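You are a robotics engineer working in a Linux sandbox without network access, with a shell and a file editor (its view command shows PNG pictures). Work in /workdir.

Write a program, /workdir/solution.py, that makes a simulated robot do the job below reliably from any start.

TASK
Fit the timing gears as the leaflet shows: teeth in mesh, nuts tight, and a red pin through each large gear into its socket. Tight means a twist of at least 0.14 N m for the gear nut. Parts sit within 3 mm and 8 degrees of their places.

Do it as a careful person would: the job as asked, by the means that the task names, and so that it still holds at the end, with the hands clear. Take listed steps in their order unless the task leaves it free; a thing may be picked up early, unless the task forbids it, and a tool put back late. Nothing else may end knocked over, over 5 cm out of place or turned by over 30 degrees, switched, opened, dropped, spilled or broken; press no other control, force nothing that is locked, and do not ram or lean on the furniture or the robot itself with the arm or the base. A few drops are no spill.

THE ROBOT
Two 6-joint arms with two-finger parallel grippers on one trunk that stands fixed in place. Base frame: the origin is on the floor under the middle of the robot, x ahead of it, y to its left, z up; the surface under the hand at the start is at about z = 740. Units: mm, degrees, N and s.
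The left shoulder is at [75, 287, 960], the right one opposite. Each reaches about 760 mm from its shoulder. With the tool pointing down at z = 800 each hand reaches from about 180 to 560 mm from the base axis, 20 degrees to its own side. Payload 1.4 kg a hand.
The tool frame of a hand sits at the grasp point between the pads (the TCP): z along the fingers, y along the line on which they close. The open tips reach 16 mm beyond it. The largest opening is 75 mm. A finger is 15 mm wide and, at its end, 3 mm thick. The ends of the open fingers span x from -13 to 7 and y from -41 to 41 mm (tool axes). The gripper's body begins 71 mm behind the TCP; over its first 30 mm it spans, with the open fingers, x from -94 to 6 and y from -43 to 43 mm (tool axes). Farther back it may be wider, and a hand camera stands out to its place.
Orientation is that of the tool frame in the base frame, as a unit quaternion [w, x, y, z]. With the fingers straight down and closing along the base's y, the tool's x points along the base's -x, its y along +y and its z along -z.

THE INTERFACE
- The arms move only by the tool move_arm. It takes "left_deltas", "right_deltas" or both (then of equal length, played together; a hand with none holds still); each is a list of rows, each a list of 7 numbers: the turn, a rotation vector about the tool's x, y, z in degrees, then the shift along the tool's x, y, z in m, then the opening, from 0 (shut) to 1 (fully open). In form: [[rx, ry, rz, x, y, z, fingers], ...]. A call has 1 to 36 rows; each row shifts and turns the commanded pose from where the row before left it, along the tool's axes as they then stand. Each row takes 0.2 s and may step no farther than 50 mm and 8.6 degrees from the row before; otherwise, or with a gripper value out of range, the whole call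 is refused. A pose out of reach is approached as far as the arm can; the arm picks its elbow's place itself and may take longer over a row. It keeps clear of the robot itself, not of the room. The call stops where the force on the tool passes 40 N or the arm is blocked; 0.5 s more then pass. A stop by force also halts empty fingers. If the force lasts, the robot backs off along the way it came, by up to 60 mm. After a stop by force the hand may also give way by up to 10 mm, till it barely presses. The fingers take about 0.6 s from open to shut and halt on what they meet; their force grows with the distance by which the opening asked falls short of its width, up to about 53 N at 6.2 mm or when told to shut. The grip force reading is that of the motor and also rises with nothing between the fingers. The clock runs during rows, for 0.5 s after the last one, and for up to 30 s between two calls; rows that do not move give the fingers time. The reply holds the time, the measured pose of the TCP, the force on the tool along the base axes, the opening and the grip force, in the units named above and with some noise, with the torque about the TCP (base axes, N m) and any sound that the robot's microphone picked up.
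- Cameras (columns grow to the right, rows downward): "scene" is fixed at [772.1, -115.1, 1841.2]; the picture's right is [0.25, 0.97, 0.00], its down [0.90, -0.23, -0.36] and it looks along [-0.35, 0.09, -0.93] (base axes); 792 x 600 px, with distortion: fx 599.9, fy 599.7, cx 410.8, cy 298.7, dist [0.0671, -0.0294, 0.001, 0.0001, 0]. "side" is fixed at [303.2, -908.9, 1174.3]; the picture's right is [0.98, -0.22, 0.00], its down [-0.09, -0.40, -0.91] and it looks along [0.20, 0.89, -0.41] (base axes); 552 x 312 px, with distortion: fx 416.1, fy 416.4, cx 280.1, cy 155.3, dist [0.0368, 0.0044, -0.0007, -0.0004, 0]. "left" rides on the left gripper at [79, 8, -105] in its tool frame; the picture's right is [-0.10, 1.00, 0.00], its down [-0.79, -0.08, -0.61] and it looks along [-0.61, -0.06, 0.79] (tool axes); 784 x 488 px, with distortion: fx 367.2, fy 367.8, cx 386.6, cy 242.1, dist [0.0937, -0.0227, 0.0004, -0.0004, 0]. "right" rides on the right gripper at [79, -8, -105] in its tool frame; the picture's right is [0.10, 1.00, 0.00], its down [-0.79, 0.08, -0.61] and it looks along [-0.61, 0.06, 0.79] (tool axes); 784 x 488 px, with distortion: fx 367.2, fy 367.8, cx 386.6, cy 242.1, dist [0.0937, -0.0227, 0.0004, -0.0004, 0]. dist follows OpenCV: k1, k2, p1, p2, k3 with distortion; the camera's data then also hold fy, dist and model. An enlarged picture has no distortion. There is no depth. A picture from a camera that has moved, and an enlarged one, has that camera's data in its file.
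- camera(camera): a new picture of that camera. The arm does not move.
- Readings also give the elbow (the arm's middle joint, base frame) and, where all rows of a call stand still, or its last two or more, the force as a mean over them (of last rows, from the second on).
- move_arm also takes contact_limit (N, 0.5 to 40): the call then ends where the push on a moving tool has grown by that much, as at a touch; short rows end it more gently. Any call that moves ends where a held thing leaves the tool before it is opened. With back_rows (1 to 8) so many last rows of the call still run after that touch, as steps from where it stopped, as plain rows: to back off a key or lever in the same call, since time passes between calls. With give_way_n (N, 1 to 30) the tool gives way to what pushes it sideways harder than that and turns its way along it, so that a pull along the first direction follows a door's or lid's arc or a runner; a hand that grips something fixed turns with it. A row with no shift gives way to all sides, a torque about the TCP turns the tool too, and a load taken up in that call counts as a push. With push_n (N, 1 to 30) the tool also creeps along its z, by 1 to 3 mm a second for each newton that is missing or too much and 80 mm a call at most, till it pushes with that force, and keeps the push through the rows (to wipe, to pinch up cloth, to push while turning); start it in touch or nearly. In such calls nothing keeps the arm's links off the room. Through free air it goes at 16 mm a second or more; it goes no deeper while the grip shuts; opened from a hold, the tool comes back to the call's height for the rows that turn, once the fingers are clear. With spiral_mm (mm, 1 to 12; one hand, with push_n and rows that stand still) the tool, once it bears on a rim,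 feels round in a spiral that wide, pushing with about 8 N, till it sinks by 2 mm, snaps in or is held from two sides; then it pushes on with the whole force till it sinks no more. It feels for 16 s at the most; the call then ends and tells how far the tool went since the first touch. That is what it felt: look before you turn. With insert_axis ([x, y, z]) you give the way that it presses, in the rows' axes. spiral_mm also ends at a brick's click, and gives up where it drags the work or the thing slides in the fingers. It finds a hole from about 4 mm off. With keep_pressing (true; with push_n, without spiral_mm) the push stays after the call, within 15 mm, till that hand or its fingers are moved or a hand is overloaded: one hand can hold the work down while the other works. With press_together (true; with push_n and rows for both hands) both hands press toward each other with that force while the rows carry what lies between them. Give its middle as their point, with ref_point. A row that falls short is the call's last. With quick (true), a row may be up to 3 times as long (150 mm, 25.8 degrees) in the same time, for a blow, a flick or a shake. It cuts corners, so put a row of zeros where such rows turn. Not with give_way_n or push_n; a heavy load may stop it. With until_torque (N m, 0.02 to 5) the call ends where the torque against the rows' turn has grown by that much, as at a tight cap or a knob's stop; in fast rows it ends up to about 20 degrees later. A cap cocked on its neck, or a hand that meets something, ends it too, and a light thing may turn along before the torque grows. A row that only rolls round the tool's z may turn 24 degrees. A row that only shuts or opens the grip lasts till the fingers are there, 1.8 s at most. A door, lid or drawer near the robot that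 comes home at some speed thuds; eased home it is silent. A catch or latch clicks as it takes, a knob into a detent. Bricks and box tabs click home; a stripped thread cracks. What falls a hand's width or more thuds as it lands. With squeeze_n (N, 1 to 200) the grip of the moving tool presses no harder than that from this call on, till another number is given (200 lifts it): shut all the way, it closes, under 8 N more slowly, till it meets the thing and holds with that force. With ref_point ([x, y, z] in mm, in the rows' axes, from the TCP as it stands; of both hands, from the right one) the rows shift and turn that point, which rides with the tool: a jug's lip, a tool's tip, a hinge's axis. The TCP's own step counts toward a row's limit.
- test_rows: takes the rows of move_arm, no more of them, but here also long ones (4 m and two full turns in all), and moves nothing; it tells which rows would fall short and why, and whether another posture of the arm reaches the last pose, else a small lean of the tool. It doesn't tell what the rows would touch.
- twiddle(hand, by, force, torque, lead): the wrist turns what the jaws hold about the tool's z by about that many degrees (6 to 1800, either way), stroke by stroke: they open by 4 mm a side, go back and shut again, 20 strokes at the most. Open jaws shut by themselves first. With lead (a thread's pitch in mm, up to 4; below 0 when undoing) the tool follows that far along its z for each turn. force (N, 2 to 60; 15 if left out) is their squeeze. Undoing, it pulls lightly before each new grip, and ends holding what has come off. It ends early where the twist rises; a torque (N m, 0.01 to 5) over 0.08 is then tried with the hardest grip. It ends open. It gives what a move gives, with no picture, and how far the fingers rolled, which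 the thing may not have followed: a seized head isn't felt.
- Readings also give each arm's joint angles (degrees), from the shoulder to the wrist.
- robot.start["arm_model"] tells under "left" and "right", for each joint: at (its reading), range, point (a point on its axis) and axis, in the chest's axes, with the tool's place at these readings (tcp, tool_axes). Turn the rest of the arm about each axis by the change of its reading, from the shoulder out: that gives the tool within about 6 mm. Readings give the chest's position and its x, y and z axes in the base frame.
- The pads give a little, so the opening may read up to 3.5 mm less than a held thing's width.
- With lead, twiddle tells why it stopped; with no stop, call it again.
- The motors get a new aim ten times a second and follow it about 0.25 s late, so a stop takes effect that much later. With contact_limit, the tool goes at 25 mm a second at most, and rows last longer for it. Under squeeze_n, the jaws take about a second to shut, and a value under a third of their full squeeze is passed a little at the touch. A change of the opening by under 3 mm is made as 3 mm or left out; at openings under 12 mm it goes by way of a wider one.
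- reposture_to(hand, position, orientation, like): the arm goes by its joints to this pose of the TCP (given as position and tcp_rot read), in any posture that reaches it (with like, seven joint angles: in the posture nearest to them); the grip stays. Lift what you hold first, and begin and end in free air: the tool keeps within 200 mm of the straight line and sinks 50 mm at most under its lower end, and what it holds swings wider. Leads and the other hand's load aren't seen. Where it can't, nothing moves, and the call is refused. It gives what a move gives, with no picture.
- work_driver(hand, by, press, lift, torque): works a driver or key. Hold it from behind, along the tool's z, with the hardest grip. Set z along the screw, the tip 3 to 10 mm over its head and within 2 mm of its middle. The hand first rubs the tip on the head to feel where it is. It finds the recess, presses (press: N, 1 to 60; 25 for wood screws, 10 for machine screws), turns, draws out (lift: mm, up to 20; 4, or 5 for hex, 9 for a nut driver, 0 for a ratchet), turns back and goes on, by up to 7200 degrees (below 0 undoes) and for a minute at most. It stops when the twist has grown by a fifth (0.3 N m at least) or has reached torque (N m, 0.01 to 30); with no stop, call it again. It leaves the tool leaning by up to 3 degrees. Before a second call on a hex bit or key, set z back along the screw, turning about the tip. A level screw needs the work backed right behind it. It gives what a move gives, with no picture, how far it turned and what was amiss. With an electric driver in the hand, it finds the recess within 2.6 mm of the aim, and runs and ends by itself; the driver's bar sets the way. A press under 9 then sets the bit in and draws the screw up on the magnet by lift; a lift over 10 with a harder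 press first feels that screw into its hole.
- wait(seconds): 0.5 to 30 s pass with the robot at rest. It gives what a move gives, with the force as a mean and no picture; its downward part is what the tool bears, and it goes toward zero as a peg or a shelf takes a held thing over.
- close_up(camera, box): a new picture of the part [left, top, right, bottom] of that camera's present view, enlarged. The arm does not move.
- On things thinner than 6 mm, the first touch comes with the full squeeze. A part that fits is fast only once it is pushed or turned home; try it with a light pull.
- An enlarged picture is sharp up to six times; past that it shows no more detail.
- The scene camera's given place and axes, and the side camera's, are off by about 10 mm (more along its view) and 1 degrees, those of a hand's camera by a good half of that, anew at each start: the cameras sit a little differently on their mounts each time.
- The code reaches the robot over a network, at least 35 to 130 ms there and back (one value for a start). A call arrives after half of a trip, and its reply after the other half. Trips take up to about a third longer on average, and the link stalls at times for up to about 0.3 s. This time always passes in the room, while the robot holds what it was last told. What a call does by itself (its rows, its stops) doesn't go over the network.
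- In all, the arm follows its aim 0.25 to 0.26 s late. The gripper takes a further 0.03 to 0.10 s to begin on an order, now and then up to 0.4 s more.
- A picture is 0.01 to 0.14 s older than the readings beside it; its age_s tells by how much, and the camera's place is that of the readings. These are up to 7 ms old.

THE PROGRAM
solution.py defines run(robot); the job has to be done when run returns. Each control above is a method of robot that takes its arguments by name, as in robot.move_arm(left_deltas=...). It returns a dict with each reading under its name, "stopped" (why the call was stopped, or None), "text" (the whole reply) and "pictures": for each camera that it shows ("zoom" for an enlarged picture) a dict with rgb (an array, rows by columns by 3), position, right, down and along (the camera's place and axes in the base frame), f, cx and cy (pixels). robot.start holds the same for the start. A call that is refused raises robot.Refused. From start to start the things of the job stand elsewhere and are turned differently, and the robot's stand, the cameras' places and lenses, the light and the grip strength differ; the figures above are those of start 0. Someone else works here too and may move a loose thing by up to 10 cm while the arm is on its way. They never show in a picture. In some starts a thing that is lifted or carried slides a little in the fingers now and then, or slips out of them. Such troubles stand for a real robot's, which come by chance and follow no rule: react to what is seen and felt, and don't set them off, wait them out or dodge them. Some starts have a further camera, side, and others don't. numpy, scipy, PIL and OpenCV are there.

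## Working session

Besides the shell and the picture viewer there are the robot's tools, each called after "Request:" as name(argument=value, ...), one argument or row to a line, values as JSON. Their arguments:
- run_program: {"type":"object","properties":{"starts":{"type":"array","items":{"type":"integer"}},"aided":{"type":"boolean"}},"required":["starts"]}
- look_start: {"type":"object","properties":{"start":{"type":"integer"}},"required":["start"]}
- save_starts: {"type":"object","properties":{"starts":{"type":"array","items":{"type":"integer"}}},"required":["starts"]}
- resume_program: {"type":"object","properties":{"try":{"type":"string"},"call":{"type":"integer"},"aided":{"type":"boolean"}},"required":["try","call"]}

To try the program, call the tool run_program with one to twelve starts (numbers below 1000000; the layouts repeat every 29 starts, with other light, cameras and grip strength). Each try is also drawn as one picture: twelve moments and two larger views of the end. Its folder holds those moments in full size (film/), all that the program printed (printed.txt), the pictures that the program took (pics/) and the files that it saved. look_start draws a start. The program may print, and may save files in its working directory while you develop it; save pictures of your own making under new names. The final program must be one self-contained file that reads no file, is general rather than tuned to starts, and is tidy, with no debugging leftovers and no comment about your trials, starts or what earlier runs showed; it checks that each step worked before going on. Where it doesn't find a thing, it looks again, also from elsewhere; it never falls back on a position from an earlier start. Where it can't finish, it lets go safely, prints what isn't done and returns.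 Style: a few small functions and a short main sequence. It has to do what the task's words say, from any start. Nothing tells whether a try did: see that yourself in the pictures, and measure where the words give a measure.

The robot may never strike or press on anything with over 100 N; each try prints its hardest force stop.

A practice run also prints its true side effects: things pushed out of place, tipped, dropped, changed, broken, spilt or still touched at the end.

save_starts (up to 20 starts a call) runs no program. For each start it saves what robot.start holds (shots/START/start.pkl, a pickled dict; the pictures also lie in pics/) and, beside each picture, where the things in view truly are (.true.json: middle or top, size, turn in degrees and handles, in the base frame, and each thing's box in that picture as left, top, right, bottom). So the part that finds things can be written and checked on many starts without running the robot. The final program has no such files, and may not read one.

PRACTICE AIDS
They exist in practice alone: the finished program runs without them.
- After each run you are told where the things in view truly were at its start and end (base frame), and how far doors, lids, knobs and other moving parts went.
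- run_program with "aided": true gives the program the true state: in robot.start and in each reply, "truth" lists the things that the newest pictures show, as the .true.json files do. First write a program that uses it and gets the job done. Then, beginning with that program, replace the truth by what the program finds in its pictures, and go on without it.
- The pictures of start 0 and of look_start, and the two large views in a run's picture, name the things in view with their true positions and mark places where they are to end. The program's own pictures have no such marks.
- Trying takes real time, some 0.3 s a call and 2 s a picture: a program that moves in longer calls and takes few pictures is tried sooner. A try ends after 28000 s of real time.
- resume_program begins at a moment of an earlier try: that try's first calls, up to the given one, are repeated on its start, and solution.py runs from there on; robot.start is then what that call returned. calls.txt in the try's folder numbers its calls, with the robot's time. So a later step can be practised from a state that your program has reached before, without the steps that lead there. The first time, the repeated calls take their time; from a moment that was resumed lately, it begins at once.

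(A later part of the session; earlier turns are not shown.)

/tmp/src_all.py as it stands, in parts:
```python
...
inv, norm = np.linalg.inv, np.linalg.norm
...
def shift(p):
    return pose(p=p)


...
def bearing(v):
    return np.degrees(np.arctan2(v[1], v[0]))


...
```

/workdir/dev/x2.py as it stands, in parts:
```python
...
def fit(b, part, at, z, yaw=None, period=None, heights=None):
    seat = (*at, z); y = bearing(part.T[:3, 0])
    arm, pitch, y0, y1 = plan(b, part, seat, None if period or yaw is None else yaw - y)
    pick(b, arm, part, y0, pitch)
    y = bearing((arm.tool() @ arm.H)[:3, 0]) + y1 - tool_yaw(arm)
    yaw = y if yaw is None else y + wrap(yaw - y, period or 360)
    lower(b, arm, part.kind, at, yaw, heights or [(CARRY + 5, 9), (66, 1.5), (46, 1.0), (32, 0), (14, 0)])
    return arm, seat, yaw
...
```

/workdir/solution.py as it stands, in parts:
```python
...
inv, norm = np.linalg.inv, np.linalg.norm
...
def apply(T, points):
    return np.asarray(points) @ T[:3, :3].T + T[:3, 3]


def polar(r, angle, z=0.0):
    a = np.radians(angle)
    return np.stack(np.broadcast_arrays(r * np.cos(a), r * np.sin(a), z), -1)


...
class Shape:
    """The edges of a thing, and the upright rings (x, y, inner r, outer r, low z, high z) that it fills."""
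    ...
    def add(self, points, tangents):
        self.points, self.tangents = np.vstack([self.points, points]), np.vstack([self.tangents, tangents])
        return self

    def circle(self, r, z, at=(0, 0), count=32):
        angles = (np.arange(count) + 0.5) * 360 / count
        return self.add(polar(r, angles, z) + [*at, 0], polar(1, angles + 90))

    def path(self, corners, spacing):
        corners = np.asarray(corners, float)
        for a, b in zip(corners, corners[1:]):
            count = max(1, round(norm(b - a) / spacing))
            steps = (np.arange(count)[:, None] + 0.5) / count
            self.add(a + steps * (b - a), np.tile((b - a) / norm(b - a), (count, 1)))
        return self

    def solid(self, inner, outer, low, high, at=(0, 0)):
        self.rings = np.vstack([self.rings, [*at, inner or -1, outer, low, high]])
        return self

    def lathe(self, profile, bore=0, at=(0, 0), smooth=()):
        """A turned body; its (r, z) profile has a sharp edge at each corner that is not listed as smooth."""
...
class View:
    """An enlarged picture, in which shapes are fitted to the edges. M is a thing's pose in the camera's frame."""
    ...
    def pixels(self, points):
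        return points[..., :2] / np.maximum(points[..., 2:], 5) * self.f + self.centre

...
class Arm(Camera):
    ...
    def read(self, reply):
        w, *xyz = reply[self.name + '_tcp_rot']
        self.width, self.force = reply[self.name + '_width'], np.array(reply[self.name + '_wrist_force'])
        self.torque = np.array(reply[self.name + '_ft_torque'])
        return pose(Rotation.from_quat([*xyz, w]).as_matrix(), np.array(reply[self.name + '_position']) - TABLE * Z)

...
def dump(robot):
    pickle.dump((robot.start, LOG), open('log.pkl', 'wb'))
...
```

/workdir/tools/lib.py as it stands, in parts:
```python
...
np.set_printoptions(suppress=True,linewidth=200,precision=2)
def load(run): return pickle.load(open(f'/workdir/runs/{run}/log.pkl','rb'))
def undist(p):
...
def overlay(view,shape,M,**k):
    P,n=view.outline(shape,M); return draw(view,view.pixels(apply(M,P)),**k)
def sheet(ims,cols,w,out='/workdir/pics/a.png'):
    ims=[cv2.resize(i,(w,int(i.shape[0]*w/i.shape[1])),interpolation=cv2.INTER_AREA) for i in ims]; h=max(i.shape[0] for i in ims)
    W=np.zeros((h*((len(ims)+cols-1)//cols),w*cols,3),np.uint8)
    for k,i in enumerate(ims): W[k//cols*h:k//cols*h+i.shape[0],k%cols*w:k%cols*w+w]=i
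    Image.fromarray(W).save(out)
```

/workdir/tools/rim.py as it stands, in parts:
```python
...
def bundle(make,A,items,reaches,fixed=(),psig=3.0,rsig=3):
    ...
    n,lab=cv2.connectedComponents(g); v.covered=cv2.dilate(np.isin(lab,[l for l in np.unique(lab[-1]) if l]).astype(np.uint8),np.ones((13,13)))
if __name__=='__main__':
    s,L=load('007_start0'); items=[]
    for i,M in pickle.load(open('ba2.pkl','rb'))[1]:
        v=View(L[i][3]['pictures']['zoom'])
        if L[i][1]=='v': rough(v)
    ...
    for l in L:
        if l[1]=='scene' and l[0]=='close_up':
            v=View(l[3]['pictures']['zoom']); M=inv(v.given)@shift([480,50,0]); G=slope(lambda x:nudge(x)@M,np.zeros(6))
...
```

View /workdir/pics/a.png

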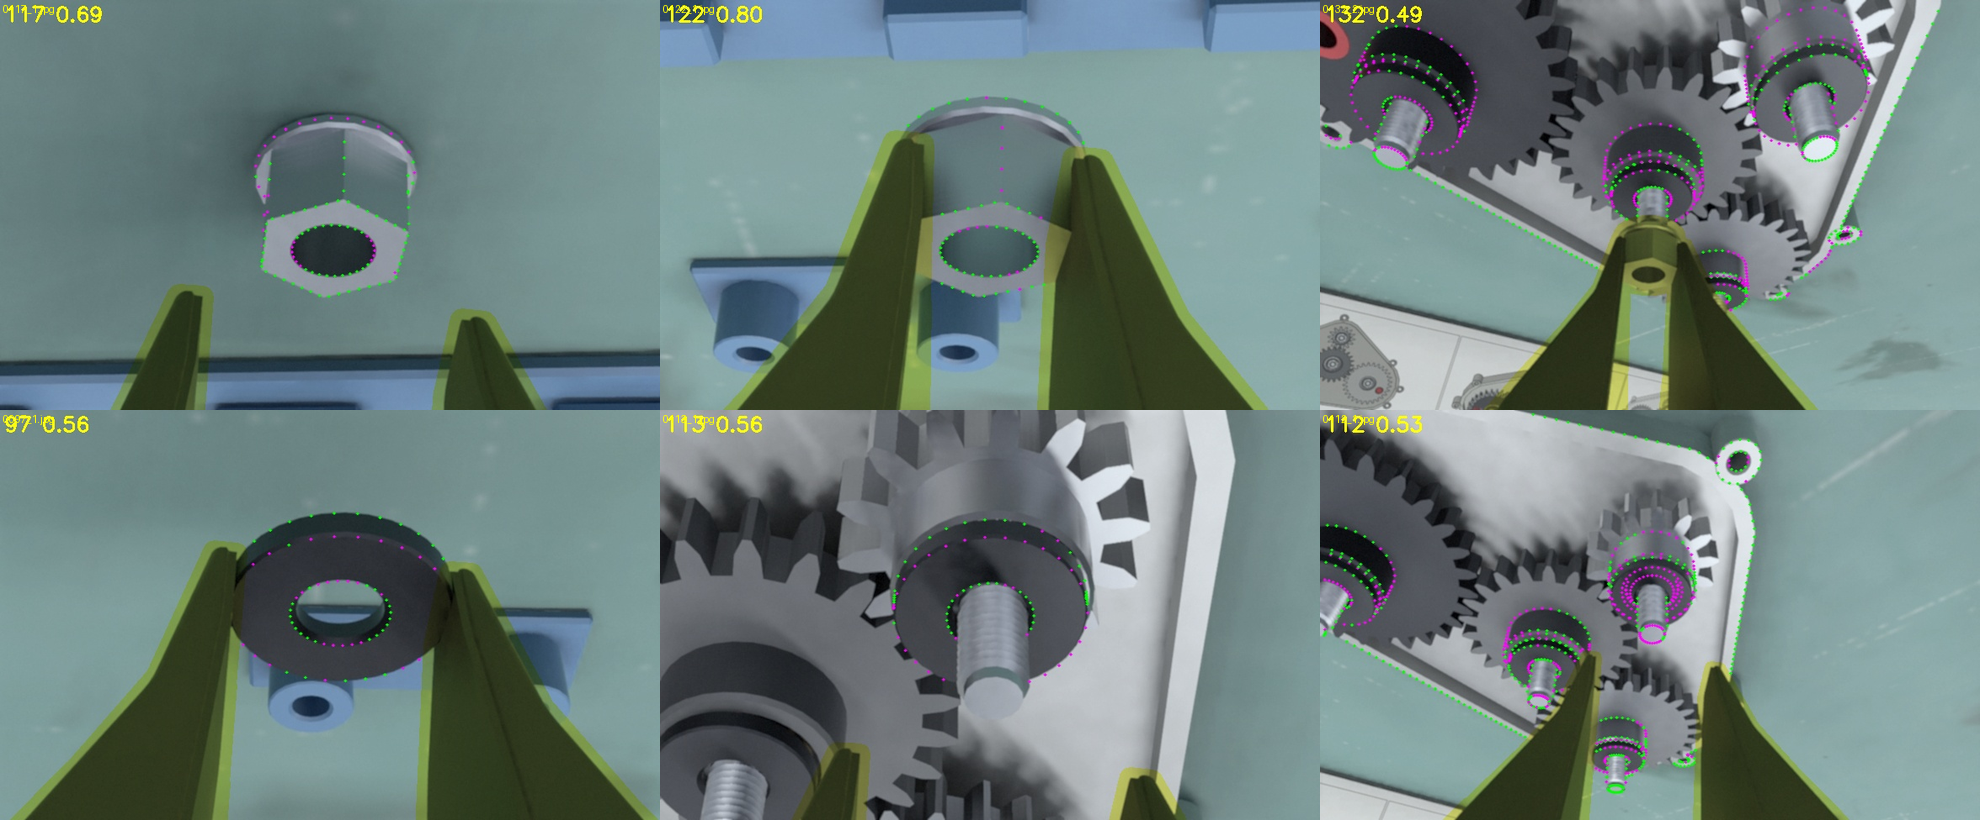

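```bash
cd /workdir && ls runs/012_start0/pics | head -6; ls runs/012_start0/pics | grep -c zoom.png; cat > tools/replay.py <<'E'
import sys,glob,pickle,os,copy,io,contextlib
import numpy as np
from PIL import Image
class End(BaseException): pass
class Replay:
    class Refused(Exception): pass
    def __init__(s,run):
        s.start,s.log=pickle.load(open(f'/workdir/runs/{run}/log.pkl','rb')); s.k=0
        n=sum(l[0]=='close_up' for l in s.log); files=sorted(glob.glob(f'/workdir/runs/{run}/pics/*_zoom.png'),key=lambda f:int(os.path.basename(f).split('_')[0]))[-n:] if n else []
        s.files=dict(zip([k for k,l in enumerate(s.log) if l[0]=='close_up'],files))
    def picture(s,k): return {**s.log[k][3]['pictures']['zoom'],'rgb':np.array(Image.open(s.files[k]).convert('RGB'))}
    def __getattr__(s,name):
        def g(**kw):
            if s.k>=len(s.log) or s.log[s.k][0]!=name: raise End(s.k)
            r=dict(s.log[s.k][3])
            if name=='close_up': r['pictures']={'zoom':s.picture(s.k)}
            s.k+=1; return r
        return g
def replay(run,src=None,patch=None,quiet=True):
    G={'__name__':'sol'}; f=src or f'/workdir/runs/{run}/solution.py'; exec(compile(open(f).read(),f,'exec'),G)
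    os.makedirs('/tmp/rp',exist_ok=True); os.chdir('/tmp/rp'); R=Replay(run); G['dump']=lambda r:None
    if patch: patch(G,R)
    with contextlib.redirect_stdout(io.StringIO() if quiet else sys.stdout):
        try: G['run'](R)
        except End as e: print('END',e,file=sys.stderr)
        except Exception as e:
            if not quiet: raise
            print('EXC',repr(e),file=sys.stderr)
    return G,R
def fits(run):
    out=[]
    def patch(G,R):
        f=G['View'].fit
        def g(view,shape,M,spread,screen=None):
            r=f(view,shape,M,spread,screen); name=next((k for k,v in G['KINDS'].items() if v.shape is shape),'other')
            keep=None
            out.append(dict(run=run,k=R.k-1,name=name,score=r[0],M=r[1],M0=M,spread=spread,covered=np.packbits(view.covered),screen=screen is not None)); return r
        G['View'].fit=g
    replay(run,patch=patch); pickle.dump(out,open(f'/workdir/runs/{run}/fits.pkl','wb')); return out
if __name__=='__main__':
    for r in sys.argv[1:]: print(r,len(fits(r)))
E
cd tools; time python3 replay.py 010_start0 012_start0
cat > parts_fit.py <<'E'
from rim import *
from replay import Replay
F=[]
for run in ('010_start0','012_start0'):
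    R=Replay(run)
    for f in pickle.load(open(f'/workdir/runs/{run}/fits.pkl','rb')):
        if f['name']!='other' and f['score']>0.45: f['R']=R; F.append(f)
def items(name,n=10):
    out=[]
    for f in F:
        if f['name']==name:
            v=View(f['R'].picture(f['k'])); v.covered=np.unpackbits(f['covered']).reshape(v.covered.shape); out.append([v,f['M'].copy(),f['M'],f['k']+1,v.f/norm(f['M'][:3,3])])
    return sorted(out,key=lambda o:-o[4])[:n]
def nut(a):
    S=Shape().lathe([(a['rf'],0),(a['rf'],a['zf']),(a['rf2'],a['zf2'])],5).circle(a['ri'],a['h']).solid(5,8.5,0,13)
    C=polar(a['rc'],np.arange(7)*60,a['h']); t=(np.arange(6)[:,None]+.5)/6
    for p,q in zip(C,C[1:]): S.add(p+t*(q-p),np.tile((q-p)/norm(q-p),(6,1))).add(p-t[:5]*10*Z,np.tile(Z,(5,1)))
    return S
def washer(a): return Shape().lathe([(a['r'],a['z0']),(a['r'],a['h'])],5.4).circle(a['ri'],a['h']).circle(a['rb'],a['zb']).circle(a['rb2'],a['zb2'])
def bush(a): return Shape().lathe([(a['r'],a['z0']),(a['r'],a['z1']),(a['r1'],a['h'])],9.1).circle(a['rb1'],a['h']).circle(a['rb'],a['zb'])
if __name__=='__main__':
  ims=[]
  for name,make,A,fx in [('nut',nut,dict(rf=10.5,zf=1.2,rf2=9.9,zf2=2.,ri=5,h=13,rc=9.815),('rc',)),('washer',washer,dict(r=13.97,z0=0,h=3.8,ri=6.3,rb=5.5,zb=3,rb2=5.5,zb2=0.8),('r','z0')),('bush',bush,dict(r=11.95,z0=.8,z1=23.1,r1=11.2,h=24,rb1=10,rb=9.2,zb=23.2),('h','r'))]:
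    it=items(name); A=bundle(make,A,it,[10]*3+[6]*3+[4]*4+[3]*3+[2]*3,fixed=fx,rsig=0.05,psig=1); print(name,{k:round(float(x),2) for k,x in A.items()})
    print([(i[3],round(norm(i[1][:3,3])-norm(i[2][:3,3]),1)) for i in it])
    for v,M,*_ in it[:2]:
        im=overlay(v,make(A),M); c=(v.pixels(apply(M,[0,0,6.]))*2).astype(int); ims.append(np.array(Image.fromarray(im).crop((c[0]-420,c[1]-340,c[0]+420,c[1]+340))))
  sheet(ims,3,660)
E
python3 parts_fit.py
```

```text
193_zoom.json
193_zoom.png
195_zoom.json
195_zoom.png
196_zoom.json
196_zoom.png
44
010_start0 88
012_start0 59
inliers [0.66 0.69 0.83 0.84 0.81 0.81]
nut {'rf': 10.02, 'zf': 0.0, 'rf2': 10.02, 'zf2': 1.08, 'ri': 5.18, 'h': 11.92, 'rc': 9.81}
[(122, np.float64(-4.1)), (117, np.float64(0.2)), (115, np.float64(-0.8)), (124, np.float64(6.7)), (132, np.float64(5.7)), (126, np.float64(6.4))]
inliers [0.88 0.82 0.78 0.83 0.77 0.66 0.71 0.64 0.58 0.6 ]
washer {'r': 13.97, 'z0': 0.0, 'h': 3.91, 'ri': 6.36, 'rb': 5.58, 'zb': 2.93, 'rb2': 5.81, 'zb2': 0.36}
[(172, np.float64(0.9)), (25, np.float64(1.0)), (72, np.float64(1.0)), (48, np.float64(1.0)), (97, np.float64(0.8)), (90, np.float64(0.7)), (68, np.float64(0.4)), (42, np.float64(0.5)), (20, np.float64(0.2)), (168, np.float64(0.3))]
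inliers [0.85 0.86 0.72 0.9  0.92 0.84 0.82 0.59]
bush {'r': 11.95, 'z0': 0.6, 'z1': 23.15, 'r1': 11.16, 'h': 24.0, 'rb1': 9.97, 'rb': 9.16, 'zb': 23.15}
[(32, np.float64(-0.6)), (28, np.float64(-0.4)), (52, np.float64(-0.1)), (26, np.float64(-0.3)), (34, np.float64(-0.4)), (36, np.float64(-0.4)), (38, np.float64(-0.5)), (47, np.float64(-0.3))]EXC IndexError('tuple index out of range')

real	0m19.475s
user	0m19.812s
sys	0m1.104s
```

```bash
cd /workdir/tools && python3 - <<'E'
from parts_fit import *
it=items('nut'); ims=[]
for v,M,M0,k,_ in it[:4]:
    im=cv2.resize(np.clip((v.rgb.astype(float)-50)*1.8,0,255).astype(np.uint8),None,fx=3,fy=3,interpolation=cv2.INTER_CUBIC); c=(v.pixels(apply(M,[0,0,6.]))*3).astype(int); h=int(_*14*3)
    ims.append(np.array(Image.fromarray(im).crop((c[0]-h,c[1]-h,c[0]+h,c[1]+h))))
sheet(ims[:3],3,660)
E
```

```text
(no output)
```

View /workdir/pics/a.png

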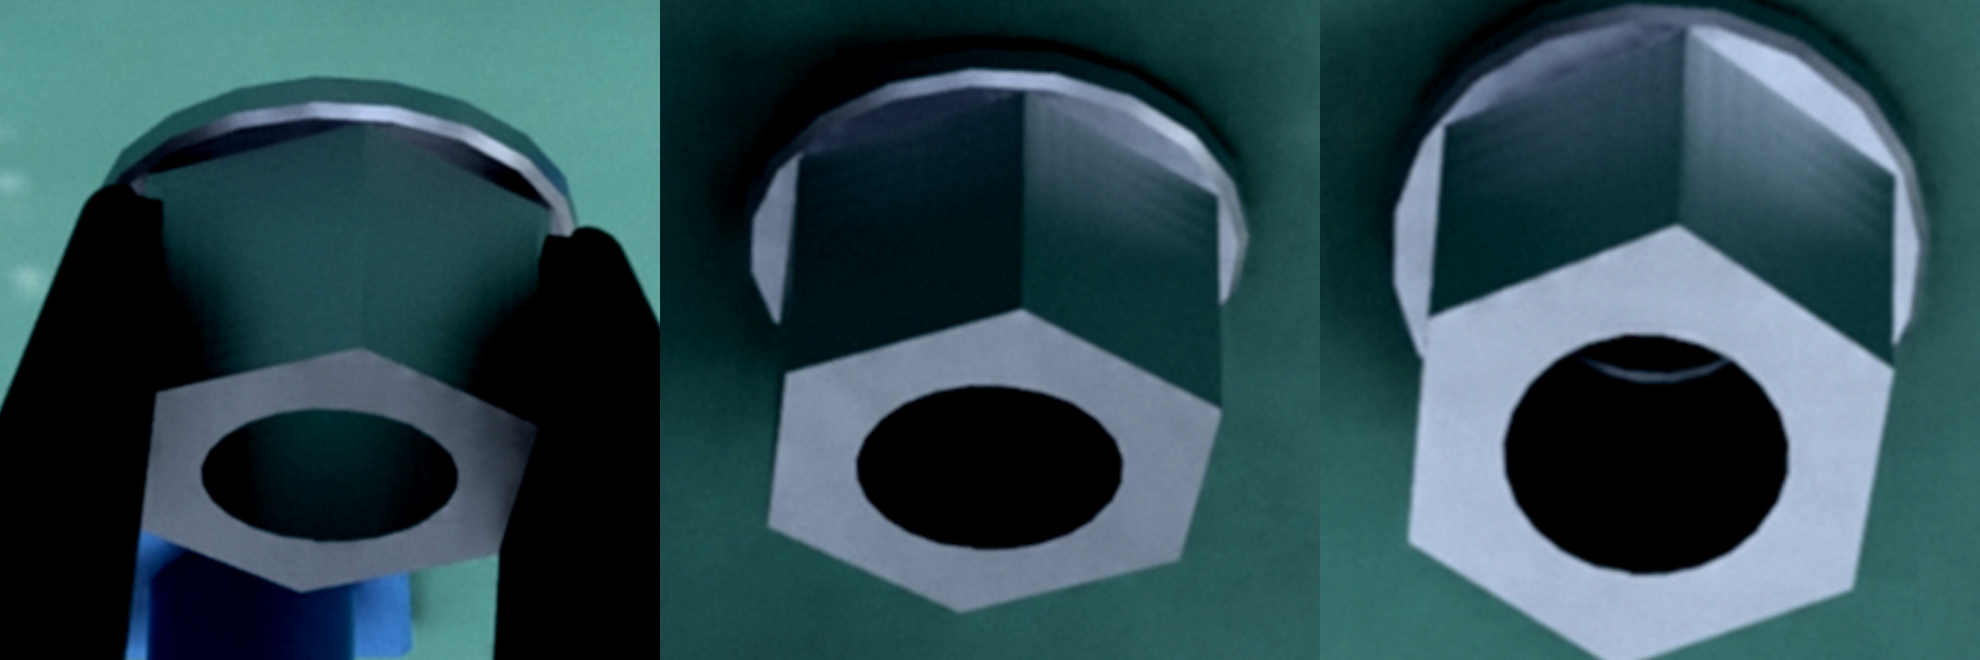

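```bash
cd /workdir/tools && python3 - <<'E'
from parts_fit import *
it=items('nut')
def top(a):
    S=Shape().circle(a['ri'],13); C=polar(9.815,np.arange(7)*60,13); t=(np.arange(10)[:,None]+.5)/10
    for p,q in zip(C,C[1:]): S.add(p+t*(q-p),np.tile((q-p)/norm(q-p),(10,1)))
    return S
for i in it: sc,i[1],_=i[0].fit(top(dict(ri=5)),i[2],np.diag([4,4,4,.05,.05,1.])); print(i[3],round(sc,2),round(norm(i[1][:3,3])-norm(i[2][:3,3]),1))
A=bundle(top,dict(ri=5.),it[:3],[4,3,3,2,2],rsig=.1); print(A,[round(norm(i[1][:3,3])-norm(i[2][:3,3]),1) for i in it])
# edge profile down the near side at r=10.3
for v,M,*_ in it[:3]:
    eye=inv(M)[:3,3]; a=bearing(eye)+np.linspace(-25,25,21); zs=np.arange(-1.5,3.5,.1); el=(eye[2])/(norm(eye[:2])-10.3)
    uv=v.pixels(apply(M,np.stack([polar(10.3,a,z) for z in zs]))).astype(np.float32); p=cv2.remap(v.rgb.astype(np.float32),uv,None,cv2.INTER_CUBIC).mean(1); g=norm(np.gradient(p,axis=0),axis=1)
    print('tan el',round(el,2),[(round(zs[k],2),round(g[k],1)) for k in range(1,len(g)-1) if g[k]>g[k-1] and g[k]>g[k+1] and g[k]>1.5])
for h0 in (dict(rf=10.4,zf=1.3,rf2=9.9,zf2=2.),):
    A=bundle(nut,dict(ri=5,h=13,rc=9.815,**h0),it[:3],[5]*3+[4]*4+[3]*3+[2]*3,fixed=('rc',),rsig=0.05,psig=.3); print({k:round(float(x),2) for k,x in A.items()},[round(norm(i[1][:3,3])-norm(i[2][:3,3]),1) for i in it])
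E
```

```text
122 0.64 -0.3
117 0.71 0.3
115 0.63 -0.4
124 0.88 0.2
132 0.9 0.7
126 0.89 0.4
inliers [0.98 1.   0.98]
{'ri': np.float64(5.18170470024517)} [np.float64(1.4), np.float64(0.6), np.float64(-0.3), np.float64(0.2), np.float64(0.7), np.float64(0.4)]
tan el 0.77 [(np.float64(0.7), np.float32(22.4)), (np.float64(1.9), np.float32(30.9)), (np.float64(2.7), np.float32(40.1))]
tan el 0.97 [(np.float64(-1.0), np.float32(1.6)), (np.float64(-0.1), np.float32(8.1)), (np.float64(0.4), np.float32(10.9)), (np.float64(1.6), np.float32(39.6)), (np.float64(2.5), np.float32(24.2))]
tan el 1.49 [(np.float64(-0.2), np.float32(6.3)), (np.float64(0.5), np.float32(5.9)), (np.float64(1.6), np.float32(13.7)), (np.float64(2.6), np.float32(12.7))]
inliers [0.73 0.76 0.83]
{'ri': 5.2, 'h': 13.32, 'rc': 9.81, 'rf': 10.21, 'zf': 1.8, 'rf2': 10.0, 'zf2': 2.51} [np.float64(3.5), np.float64(0.8), np.float64(-0.0), np.float64(0.2), np.float64(0.7), np.float64(0.4)]
```

```bash
cd /workdir/tools && python3 - <<'E'
from parts_fit import *
it=items('nut')
A=dict(ri=5.18,h=12.5,rc=9.815,rf=10.3,zf=1.2,rf2=9.9,zf2=1.8)
for i in it: sc,i[1],_=i[0].fit(nut(A),i[2]@shift([0,0,.5]),np.diag([4,4,4,.02,.02,1.])); print(i[3],round(sc,2),round(norm(i[1][:3,3])-norm(i[2][:3,3]),1))
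A=bundle(nut,A,it[:3],[4]*4+[3]*3+[2]*3,fixed=('rc',),rsig=0.02,psig=.3); print({k:round(float(x),2) for k,x in A.items()},[round(norm(i[1][:3,3])-norm(i[2][:3,3]),1) for i in it])
def gear(N,hole):
    def make(a):
        S=Shape(); rp=1.5*N
        for k in range(N):
            t=k*360/N; pts=[(a['rr'],-a['wr']),(rp,-a['wp']),(a['rt'],-a['wt']),(a['rt'],a['wt']),(rp,a['wp']),(a['rr'],a['wr'])]
            Q=[polar(r,t+np.degrees(w/r),a['zt']) for r,w in pts]+[polar(a['rr'],t+360/N-np.degrees(a['wr']/a['rr']),a['zt'])]
            for p,q,m in zip(Q,Q[1:],[2,2,1,2,2,1]): tt=(np.arange(m)[:,None]+.5)/m; S.add(p+tt*(q-p),np.tile((q-p)/norm(q-p),(m,1)))
        S.solid(9,a['rr'],0,a['zt']).lathe([(a['rh'],a['zt']),(a['rh'],a['zh']),(a['rh1'],24)],bore=a['rb']).circle(a['rb1'],24).circle(a['rb'],a['zb'])
        if hole: S.circle(a['ro'],a['zt'],(a['hx'],a['hy'])).circle(a['ri'],a['zt'],(a['hx'],a['hy']))
        return S
    return make
G=lambda N,rh,rb,**k:dict(rr=1.5*N-3.9,rt=1.5*N+3,wr=2.35,wp=2.1,wt=.7,zt=11,rh=rh,zh=23.15,rh1=rh-.85,rb=rb,rb1=rb+1.2,zb=22.7,**k)
for name,make,A in [('cam',gear(28,1),G(28,15,9.15,ro=7.5,ri=4.3,hx=27,hy=0)),('pump',gear(28,1),G(28,15,9.15,ro=7.5,ri=4.3,hx=27,hy=0)),('idler',gear(23,0),G(23,17,12.15)),('crank',gear(14,0),G(14,15,9.15))]:
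    it=items(name,6); A=bundle(make,A,it,[3]*3+[2]*3,fixed=('rt',),rsig=.3,psig=.5); print(name,{k:round(float(x),2) for k,x in A.items()},[round(float(norm(i[1][:3,3])-norm(i[2][:3,3])),1) for i in it])
E
```

```text
122 0.76 2.4
117 0.74 -0.4
115 0.66 -0.9
124 0.8 1.8
132 0.73 2.0
126 0.74 1.9
inliers [0.83 0.75 0.78]
{'ri': 5.18, 'h': 12.66, 'rc': 9.81, 'rf': 10.21, 'zf': 1.16, 'rf2': 10.0, 'zf2': 1.86} [np.float64(3.1), np.float64(0.1), np.float64(-0.4), np.float64(1.8), np.float64(2.0), np.float64(1.9)]
inliers [0.9  0.88 0.94 0.89 0.84 0.9 ]
cam {'rr': 38.04, 'rt': 45.0, 'wr': 2.4, 'wp': 2.06, 'wt': 0.67, 'zt': 11.03, 'rh': 14.98, 'zh': 23.27, 'rh1': 14.12, 'rb': 9.16, 'rb1': 10.34, 'zb': 22.73, 'ro': 7.42, 'ri': 4.31, 'hx': 26.99, 'hy': 0.01} [-0.1, -0.1, -0.1, -0.1, -0.1, -0.1]
inliers [0.88 0.89 0.85 0.86 0.83 0.8 ]
pump {'rr': 38.1, 'rt': 45.0, 'wr': 2.44, 'wp': 2.1, 'wt': 0.7, 'zt': 10.98, 'rh': 14.81, 'zh': 22.89, 'rh1': 14.17, 'rb': 9.05, 'rb1': 10.27, 'zb': 22.83, 'ro': 7.59, 'ri': 4.27, 'hx': 26.88, 'hy': 0.22} [-0.0, -0.0, -0.1, -0.1, -0.1, -0.1]
inliers [0.91 0.89 0.88 0.82 0.89 0.89]
idler {'rr': 30.57, 'rt': 37.5, 'wr': 2.4, 'wp': 2.06, 'wt': 0.68, 'zt': 11.02, 'rh': 16.92, 'zh': 23.14, 'rh1': 16.12, 'rb': 12.18, 'rb1': 13.38, 'zb': 22.76} [-0.1, -0.2, -0.0, -0.1, -0.1, -0.3]
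inliers [0.82 0.88 0.76 0.91 0.75 0.76]
crank {'rr': 17.07, 'rt': 24.0, 'wr': 2.15, 'wp': 2.06, 'wt': 0.67, 'zt': 11.09, 'rh': 14.93, 'zh': 23.22, 'rh1': 14.11, 'rb': 9.14, 'rb1': 10.35, 'zb': 22.77} [-0.4, -0.4, -0.3, -0.6, -0.4, -0.4]
```

```bash
cd /workdir; ls; ls src dev tools runs; wc -l src/* dev/* tools/*; cat tools/build.sh; cat src/a_geom.py src/b_shape.py src/c_parts.py
```

```text
dev
pics
runs
shots
solution.py
src
start0
tools
dev:
base0.py
e1.py
e2.py
e3.py
kin.py
m1.py
rec.py
vis0.py
x1.py
x2.py

runs:
003_start0
004_start0
005_start0
006_start0
007_start0
008_start0
009_start0
010_start0
011_start0
012_start0

src:
a_geom.py
b_shape.py
c_parts.py
d_vision.py
e_camera.py
f_arm.py
g_plan.py

tools:
ba0.py
ba1.py
ba2.pkl
ba2.py
ba3.py
build.sh
cal1.py
ex.py
fin1.py
fin2.py
lay.py
lib.py
mos.py
parts_fit.py
replay.py
rim.py
t1.py
    68 src/a_geom.py
    75 src/b_shape.py
    96 src/c_parts.py
   135 src/d_vision.py
    45 src/e_camera.py
   195 src/f_arm.py
    55 src/g_plan.py
    40 dev/base0.py
    24 dev/e1.py
    35 dev/e2.py
    55 dev/e3.py
    48 dev/kin.py
    13 dev/m1.py
    32 dev/rec.py
   138 dev/vis0.py
    93 dev/x1.py
   160 dev/x2.py
    16 tools/ba0.py
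    36 tools/ba1.py
    40 tools/ba2.pkl
    37 tools/ba2.py
    61 tools/ba3.py
     5 tools/build.sh
    35 tools/cal1.py
     4 tools/ex.py
    32 tools/fin1.py
    44 tools/fin2.py
    14 tools/lay.py
    25 tools/lib.py
    14 tools/mos.py
    28 tools/parts_fit.py
    41 tools/replay.py
    51 tools/rim.py
    14 tools/t1.py
  1804 total
#!/bin/bash
# build.sh UPTO devfiles... : src files up to that letter + dev files
cd /workdir; u=$1; shift
(for f in src/*.py; do b=$(basename $f); [[ ! ${b:0:1} > $u ]] && cat $f; done; for f in "$@"; do cat dev/$f; done) > solution.py
python3 -c "import ast;ast.parse(open('/workdir/solution.py').read())"
import itertools

import cv2
import numpy as np
from scipy.linalg import block_diag
from scipy.spatial.transform import Rotation

# Lengths are in mm and angles in degrees. The world frame is the base frame, raised to the table top.
TABLE = 740.0
X, Y, Z = np.eye(3)
inv, norm = np.linalg.inv, np.linalg.norm


# ---------------------------------------------------------------- geometry

def rot(axis, angle=1.0):
    return cv2.Rodrigues(np.radians(angle) * np.asarray(axis, float))[0]


def pose(R=np.eye(3), p=(0, 0, 0)):
    T = np.eye(4)
    T[:3, :3], T[:3, 3] = R, p
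    return T


def shift(p):
    return pose(p=p)


def upright(p, yaw=0.0):
    return pose(rot(Z, yaw), p)


def nudge(v):
    """The motion with shift v[:3] and rotation vector v[3:]."""
    return pose(rot(v[3:]), v[:3])


def twist(T):
    """The inverse of nudge."""
    return np.r_[T[:3, 3], np.degrees(cv2.Rodrigues(T[:3, :3].copy())[0].ravel())]


def apply(T, points):
    return np.asarray(points) @ T[:3, :3].T + T[:3, 3]


def polar(r, angle, z=0.0):
    a = np.radians(angle)
    return np.stack(np.broadcast_arrays(r * np.cos(a), r * np.sin(a), z), -1)


def bearing(v):
    return np.degrees(np.arctan2(v[1], v[0]))


def wrap(angle, period=360.0):
    return (angle + period / 2) % period - period / 2


def tilt_of(T):
    return np.degrees(np.arccos(np.clip(T[2, 2], -1, 1)))


def slope(function, x):
    """How the pose function(x) moves, in its own frame, with each element of x."""
    back = inv(function(x))
    return np.stack([twist(back @ function(x + 0.02 * e)) / 0.02 for e in np.eye(len(x))], 1)


# ---------------------------------------------------------------- shapes

class Shape:
    """The edges of a thing, and the upright rings (x, y, inner r, outer r, low z, high z) that it fills."""

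    def __init__(self):
        self.points, self.tangents = np.zeros((0, 3)), np.zeros((0, 3))
        self.walls, self.rings = np.zeros((0, 6)), np.zeros((0, 6))

    def add(self, points, tangents):
        self.points, self.tangents = np.vstack([self.points, points]), np.vstack([self.tangents, tangents])
        return self

    def circle(self, r, z, at=(0, 0), count=32):
        angles = (np.arange(count) + 0.5) * 360 / count
        return self.add(polar(r, angles, z) + [*at, 0], polar(1, angles + 90))

    def path(self, corners, spacing):
        corners = np.asarray(corners, float)
        for a, b in zip(corners, corners[1:]):
            count = max(1, round(norm(b - a) / spacing))
            steps = (np.arange(count)[:, None] + 0.5) / count
            self.add(a + steps * (b - a), np.tile((b - a) / norm(b - a), (count, 1)))
        return self

    def solid(self, inner, outer, low, high, at=(0, 0)):
        self.rings = np.vstack([self.rings, [*at, inner or -1, outer, low, high]])
        return self

    def lathe(self, profile, bore=0, at=(0, 0), smooth=()):
        """A turned body; its (r, z) profile has a sharp edge at each corner that is not listed as smooth."""
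        for k, (r, z) in enumerate(profile):
            if k not in smooth:
                self.circle(r, z, at)
        for (r0, z0), (r1, z1) in zip(profile, profile[1:]):
            if z1 > z0:
                self.solid(bore, min(r0, r1), z0, z1, at)
            if z1 > z0 + 3:
                self.walls = np.vstack([self.walls, [*at, r0, z0, r1, z1]])
        return self

    def include(self, other, p):
        x, y, z = p
        self.walls = np.vstack([self.walls, other.walls + [x, y, 0, z, 0, z]])
        self.rings = np.vstack([self.rings, other.rings + [x, y, 0, 0, z, z]])
        return self.add(other.points + p, other.tangents)

    def edges(self, eye):
        """The sharp edges, and the outlines that the round walls show to this eye."""
        points, tangents = [self.points], [self.tangents]
        steps = np.arange(1, 7)[:, None] / 7
        for x, y, r0, z0, r1, z1 in self.walls:
            ray = eye[:2] - (x, y)
            level = r0 + (r1 - r0) * (eye[2] - z0) / (z1 - z0)
            half = np.degrees(np.arccos(np.clip(level / norm(ray), -1, 1)))
            for angle in (bearing(ray) - half, bearing(ray) + half):
                low, high = polar(r0, angle, z0), polar(r1, angle, z1)
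                points.append(low + steps * (high - low) + [x, y, 0])
                tangents.append(np.tile((high - low) / norm(high - low), (6, 1)))
        return np.vstack(points), np.vstack(tangents)


def hidden(points, eye, rings, slack=0.15):
    """Which of the points the rings hide from the eye."""
    x, y, inner, outer, low, high = rings.T
    ray = eye - points
    rise = np.where(abs(ray[:, 2:]) < 1e-6, 1e-6, ray[:, 2:])
    a, b = (np.clip((z - points[:, 2:]) / rise, 0, 1) for z in (low + slack, high - slack))
    enter, leave = np.minimum(a, b), np.maximum(a, b)
    px, py, dx, dy = points[:, :1] - x, points[:, 1:2] - y, ray[:, :1], ray[:, 1:2]
    nearest = np.clip(-(px * dx + py * dy) / (dx * dx + dy * dy + 1e-9), enter, leave)
    r0, r1, r2 = (np.hypot(px + t * dx, py + t * dy) for t in (nearest, enter, leave))
    return ((leave > enter) & (r0 < outer - slack) & (np.maximum(r1, r2) > inner + slack)).any(1)


# ---------------------------------------------------------------- the case, the parts and the hand

STUDS = {'crank': (-55.6, 0), 'idler': (0, 0), 'cam': (26.1, 71.9), 'pump': (26.1, -71.9)}
SOCKETS = {'cam': (36.95, 96.55), 'pump': (34.1, -97.6)}
LUGS = [(-97, -6.9), (-25.7, 105.3), (27, 134.8), (66, 120.5), (87.1, -84.9), (47.7, -131), (-12, -120.9)]
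BOSS, SHOULDER, STUD_TIP = 17.6, 42.1, 62.0
FACE, HUB_TOP, PIN_CIRCLE = 11.0, 24.0, 27.0
TEETH = {'cam': 28, 'pump': 28, 'idler': 23, 'crank': 14}


def case_shape():
    shape = Shape()
    for at in STUDS.values():
        shape.lathe([(15.9, 8.1), (14.4, BOSS), (8.9, BOSS), (8.9, 40.2), (7.5, SHOULDER), (4.9, SHOULDER),
                     (4.9, 61), (3.95, STUD_TIP)], at=at, smooth=(5, 6))
    for at in SOCKETS.values():
        shape.lathe([(7.8, 8.1), (7.8, 16.2)], 4.1, at).circle(4.1, 16.2, at)
    for at in LUGS:
        shape.circle(7, 17, at, 16).circle(3.1, 16.2, at, 12).solid(4, 7, 0, 17, at)
    half = np.vstack([polar(59.2, np.arange(10, 131, 20), 16.6) + [*STUDS['cam'], 0],
                      polar(38, np.array([150, 170]), 16.6) + [*STUDS['crank'], 0]])
    return shape.path(np.vstack([half, half[::-1] * [1, -1, 1], half[:1]]), 3.5)


def hub_shape(name):
    hub, bore = (17, 12.15) if name == 'idler' else (15, 9.15)
    shape = Shape().lathe([(hub, FACE), (hub, 23.15), (hub - 0.85, HUB_TOP)], bore)
    return shape.circle(bore + 1.2, HUB_TOP).circle(bore, 22.7)


def gear_shape(name):
    """A tooth, and the pin's hole if there is one, lie on the x axis."""
    shape, pitch = hub_shape(name), 1.5 * TEETH[name]
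    radii = np.array([-3.9, 0, 3, 3, 0, -3.9]) + pitch
    tooth = np.degrees(np.array([-2.35, -2.1, -0.7, 0.7, 2.1, 2.35]) / radii)
    angles = (np.arange(TEETH[name])[:, None] * 360 / TEETH[name] + tooth).ravel()
    corners = polar(np.tile(radii, TEETH[name]), angles, FACE)
    shape.path(np.vstack([corners, corners[:1]]), 2.5).solid(9, pitch - 3.9, 0, FACE)
    if name in SOCKETS:
        shape.circle(7.5, FACE, (PIN_CIRCLE, 0)).circle(4.3, FACE, (PIN_CIRCLE, 0))
    return shape


def nut_shape():
    """A flat faces along the y axis."""
    shape = Shape().circle(10.1, 0.8).circle(5.05, 13).solid(5, 8.5, 0, 13)
    corners = polar(9.8, np.arange(7) * 60, 13)
    for corner in corners[:6]:
        shape.path([corner - 10 * Z, corner], 2.5)
    return shape.path(corners, 1.5)


class Kind:
    """A kind of part: its edges, its cylinders (radius, top), and its width and the fingertips' height in a grip."""

    def __init__(self, shape, bulk, width, pinch, weight, period=0.0, round_edges=None):
        self.shape, self.bulk, self.width, self.pinch, self.weight = shape, bulk, width, pinch, weight
        self.period, self.round_edges = period, round_edges or shape
        self.radius, self.height = np.max(bulk, 0)


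def gear_kind(name):
    tip, hub = 1.5 * TEETH[name] + 3, 17 if name == 'idler' else 15
    return Kind(gear_shape(name), [(tip, FACE), (hub, HUB_TOP)], 2 * hub, 13.5, 0.16 * TEETH[name] ** 2 / 28, 360 / TEETH[name],
                hub_shape(name).solid(9, tip, 0, FACE))


CASE = case_shape()
KINDS = {name: gear_kind(name) for name in TEETH}
KINDS['bush'] = Kind(Shape().lathe([(12, 0.5), (12, 23.1), (11.2, 24)], 9.2).circle(10, 24), [(12, 24)], 24, 10, 0.4)
KINDS['washer'] = Kind(Shape().lathe([(14, 0), (14, 3.8)], 6).circle(6.3, 3.8), [(14, 4)], 28, -2, 0.15)
KINDS['nut'] = Kind(nut_shape(), [(10.2, 13)], 17, 4, 0.2, 60, Shape().circle(10.1, 0.8).solid(5, 9.8, 0, 13))
KINDS['pin'] = Kind(Shape().lathe([(3.9, 0), (3.9, 25), (7, 25), (7, 50), (5.55, 52)], smooth=(1,)), [(7, 52)], 14, 38, 0.2)

# A finger's cross-sections: z, rear x and thickness. Its front lies at FINGER_FRONT.
FINGER = [(16, -6.3, 3), (-11, -30, 7.6), (-26, -48, 13.6), (-42, -75, 21), (-60, -94, 29)]
FINGER_FRONT = 5.1


def finger_outline(opening):
    shape = Shape()
    for side in (1, -1):
        pad = [(-27, 0.3, -8), (-7.3, 0, 15)], [(-5.3, 0, 16), (4.1, 0, 16)]
        back = [(FINGER_FRONT, thickness, z) for z, _, thickness in FINGER[:3]]
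        for line in (*pad, back, [(FINGER_FRONT, 0.3, 16), (FINGER_FRONT, 2.2, 16)]):
            shape.path((np.array(line) + [0, opening / 2, 0]) * [1, side, 1], 1.0)
    return shape


def finger_blocks(opening):
    """The corners of the convex blocks that the two fingers are made of."""
    rims = np.array([[(FINGER_FRONT, 0, z), (FINGER_FRONT, thickness, z), (rear, 3, z), (rear, 0, z)]
                     for z, rear, thickness in FINGER]) + [0, opening / 2, 0]
    return [np.vstack(pair) * [1, side, 1] for side in (1, -1) for pair in zip(rims, rims[1:])]
```

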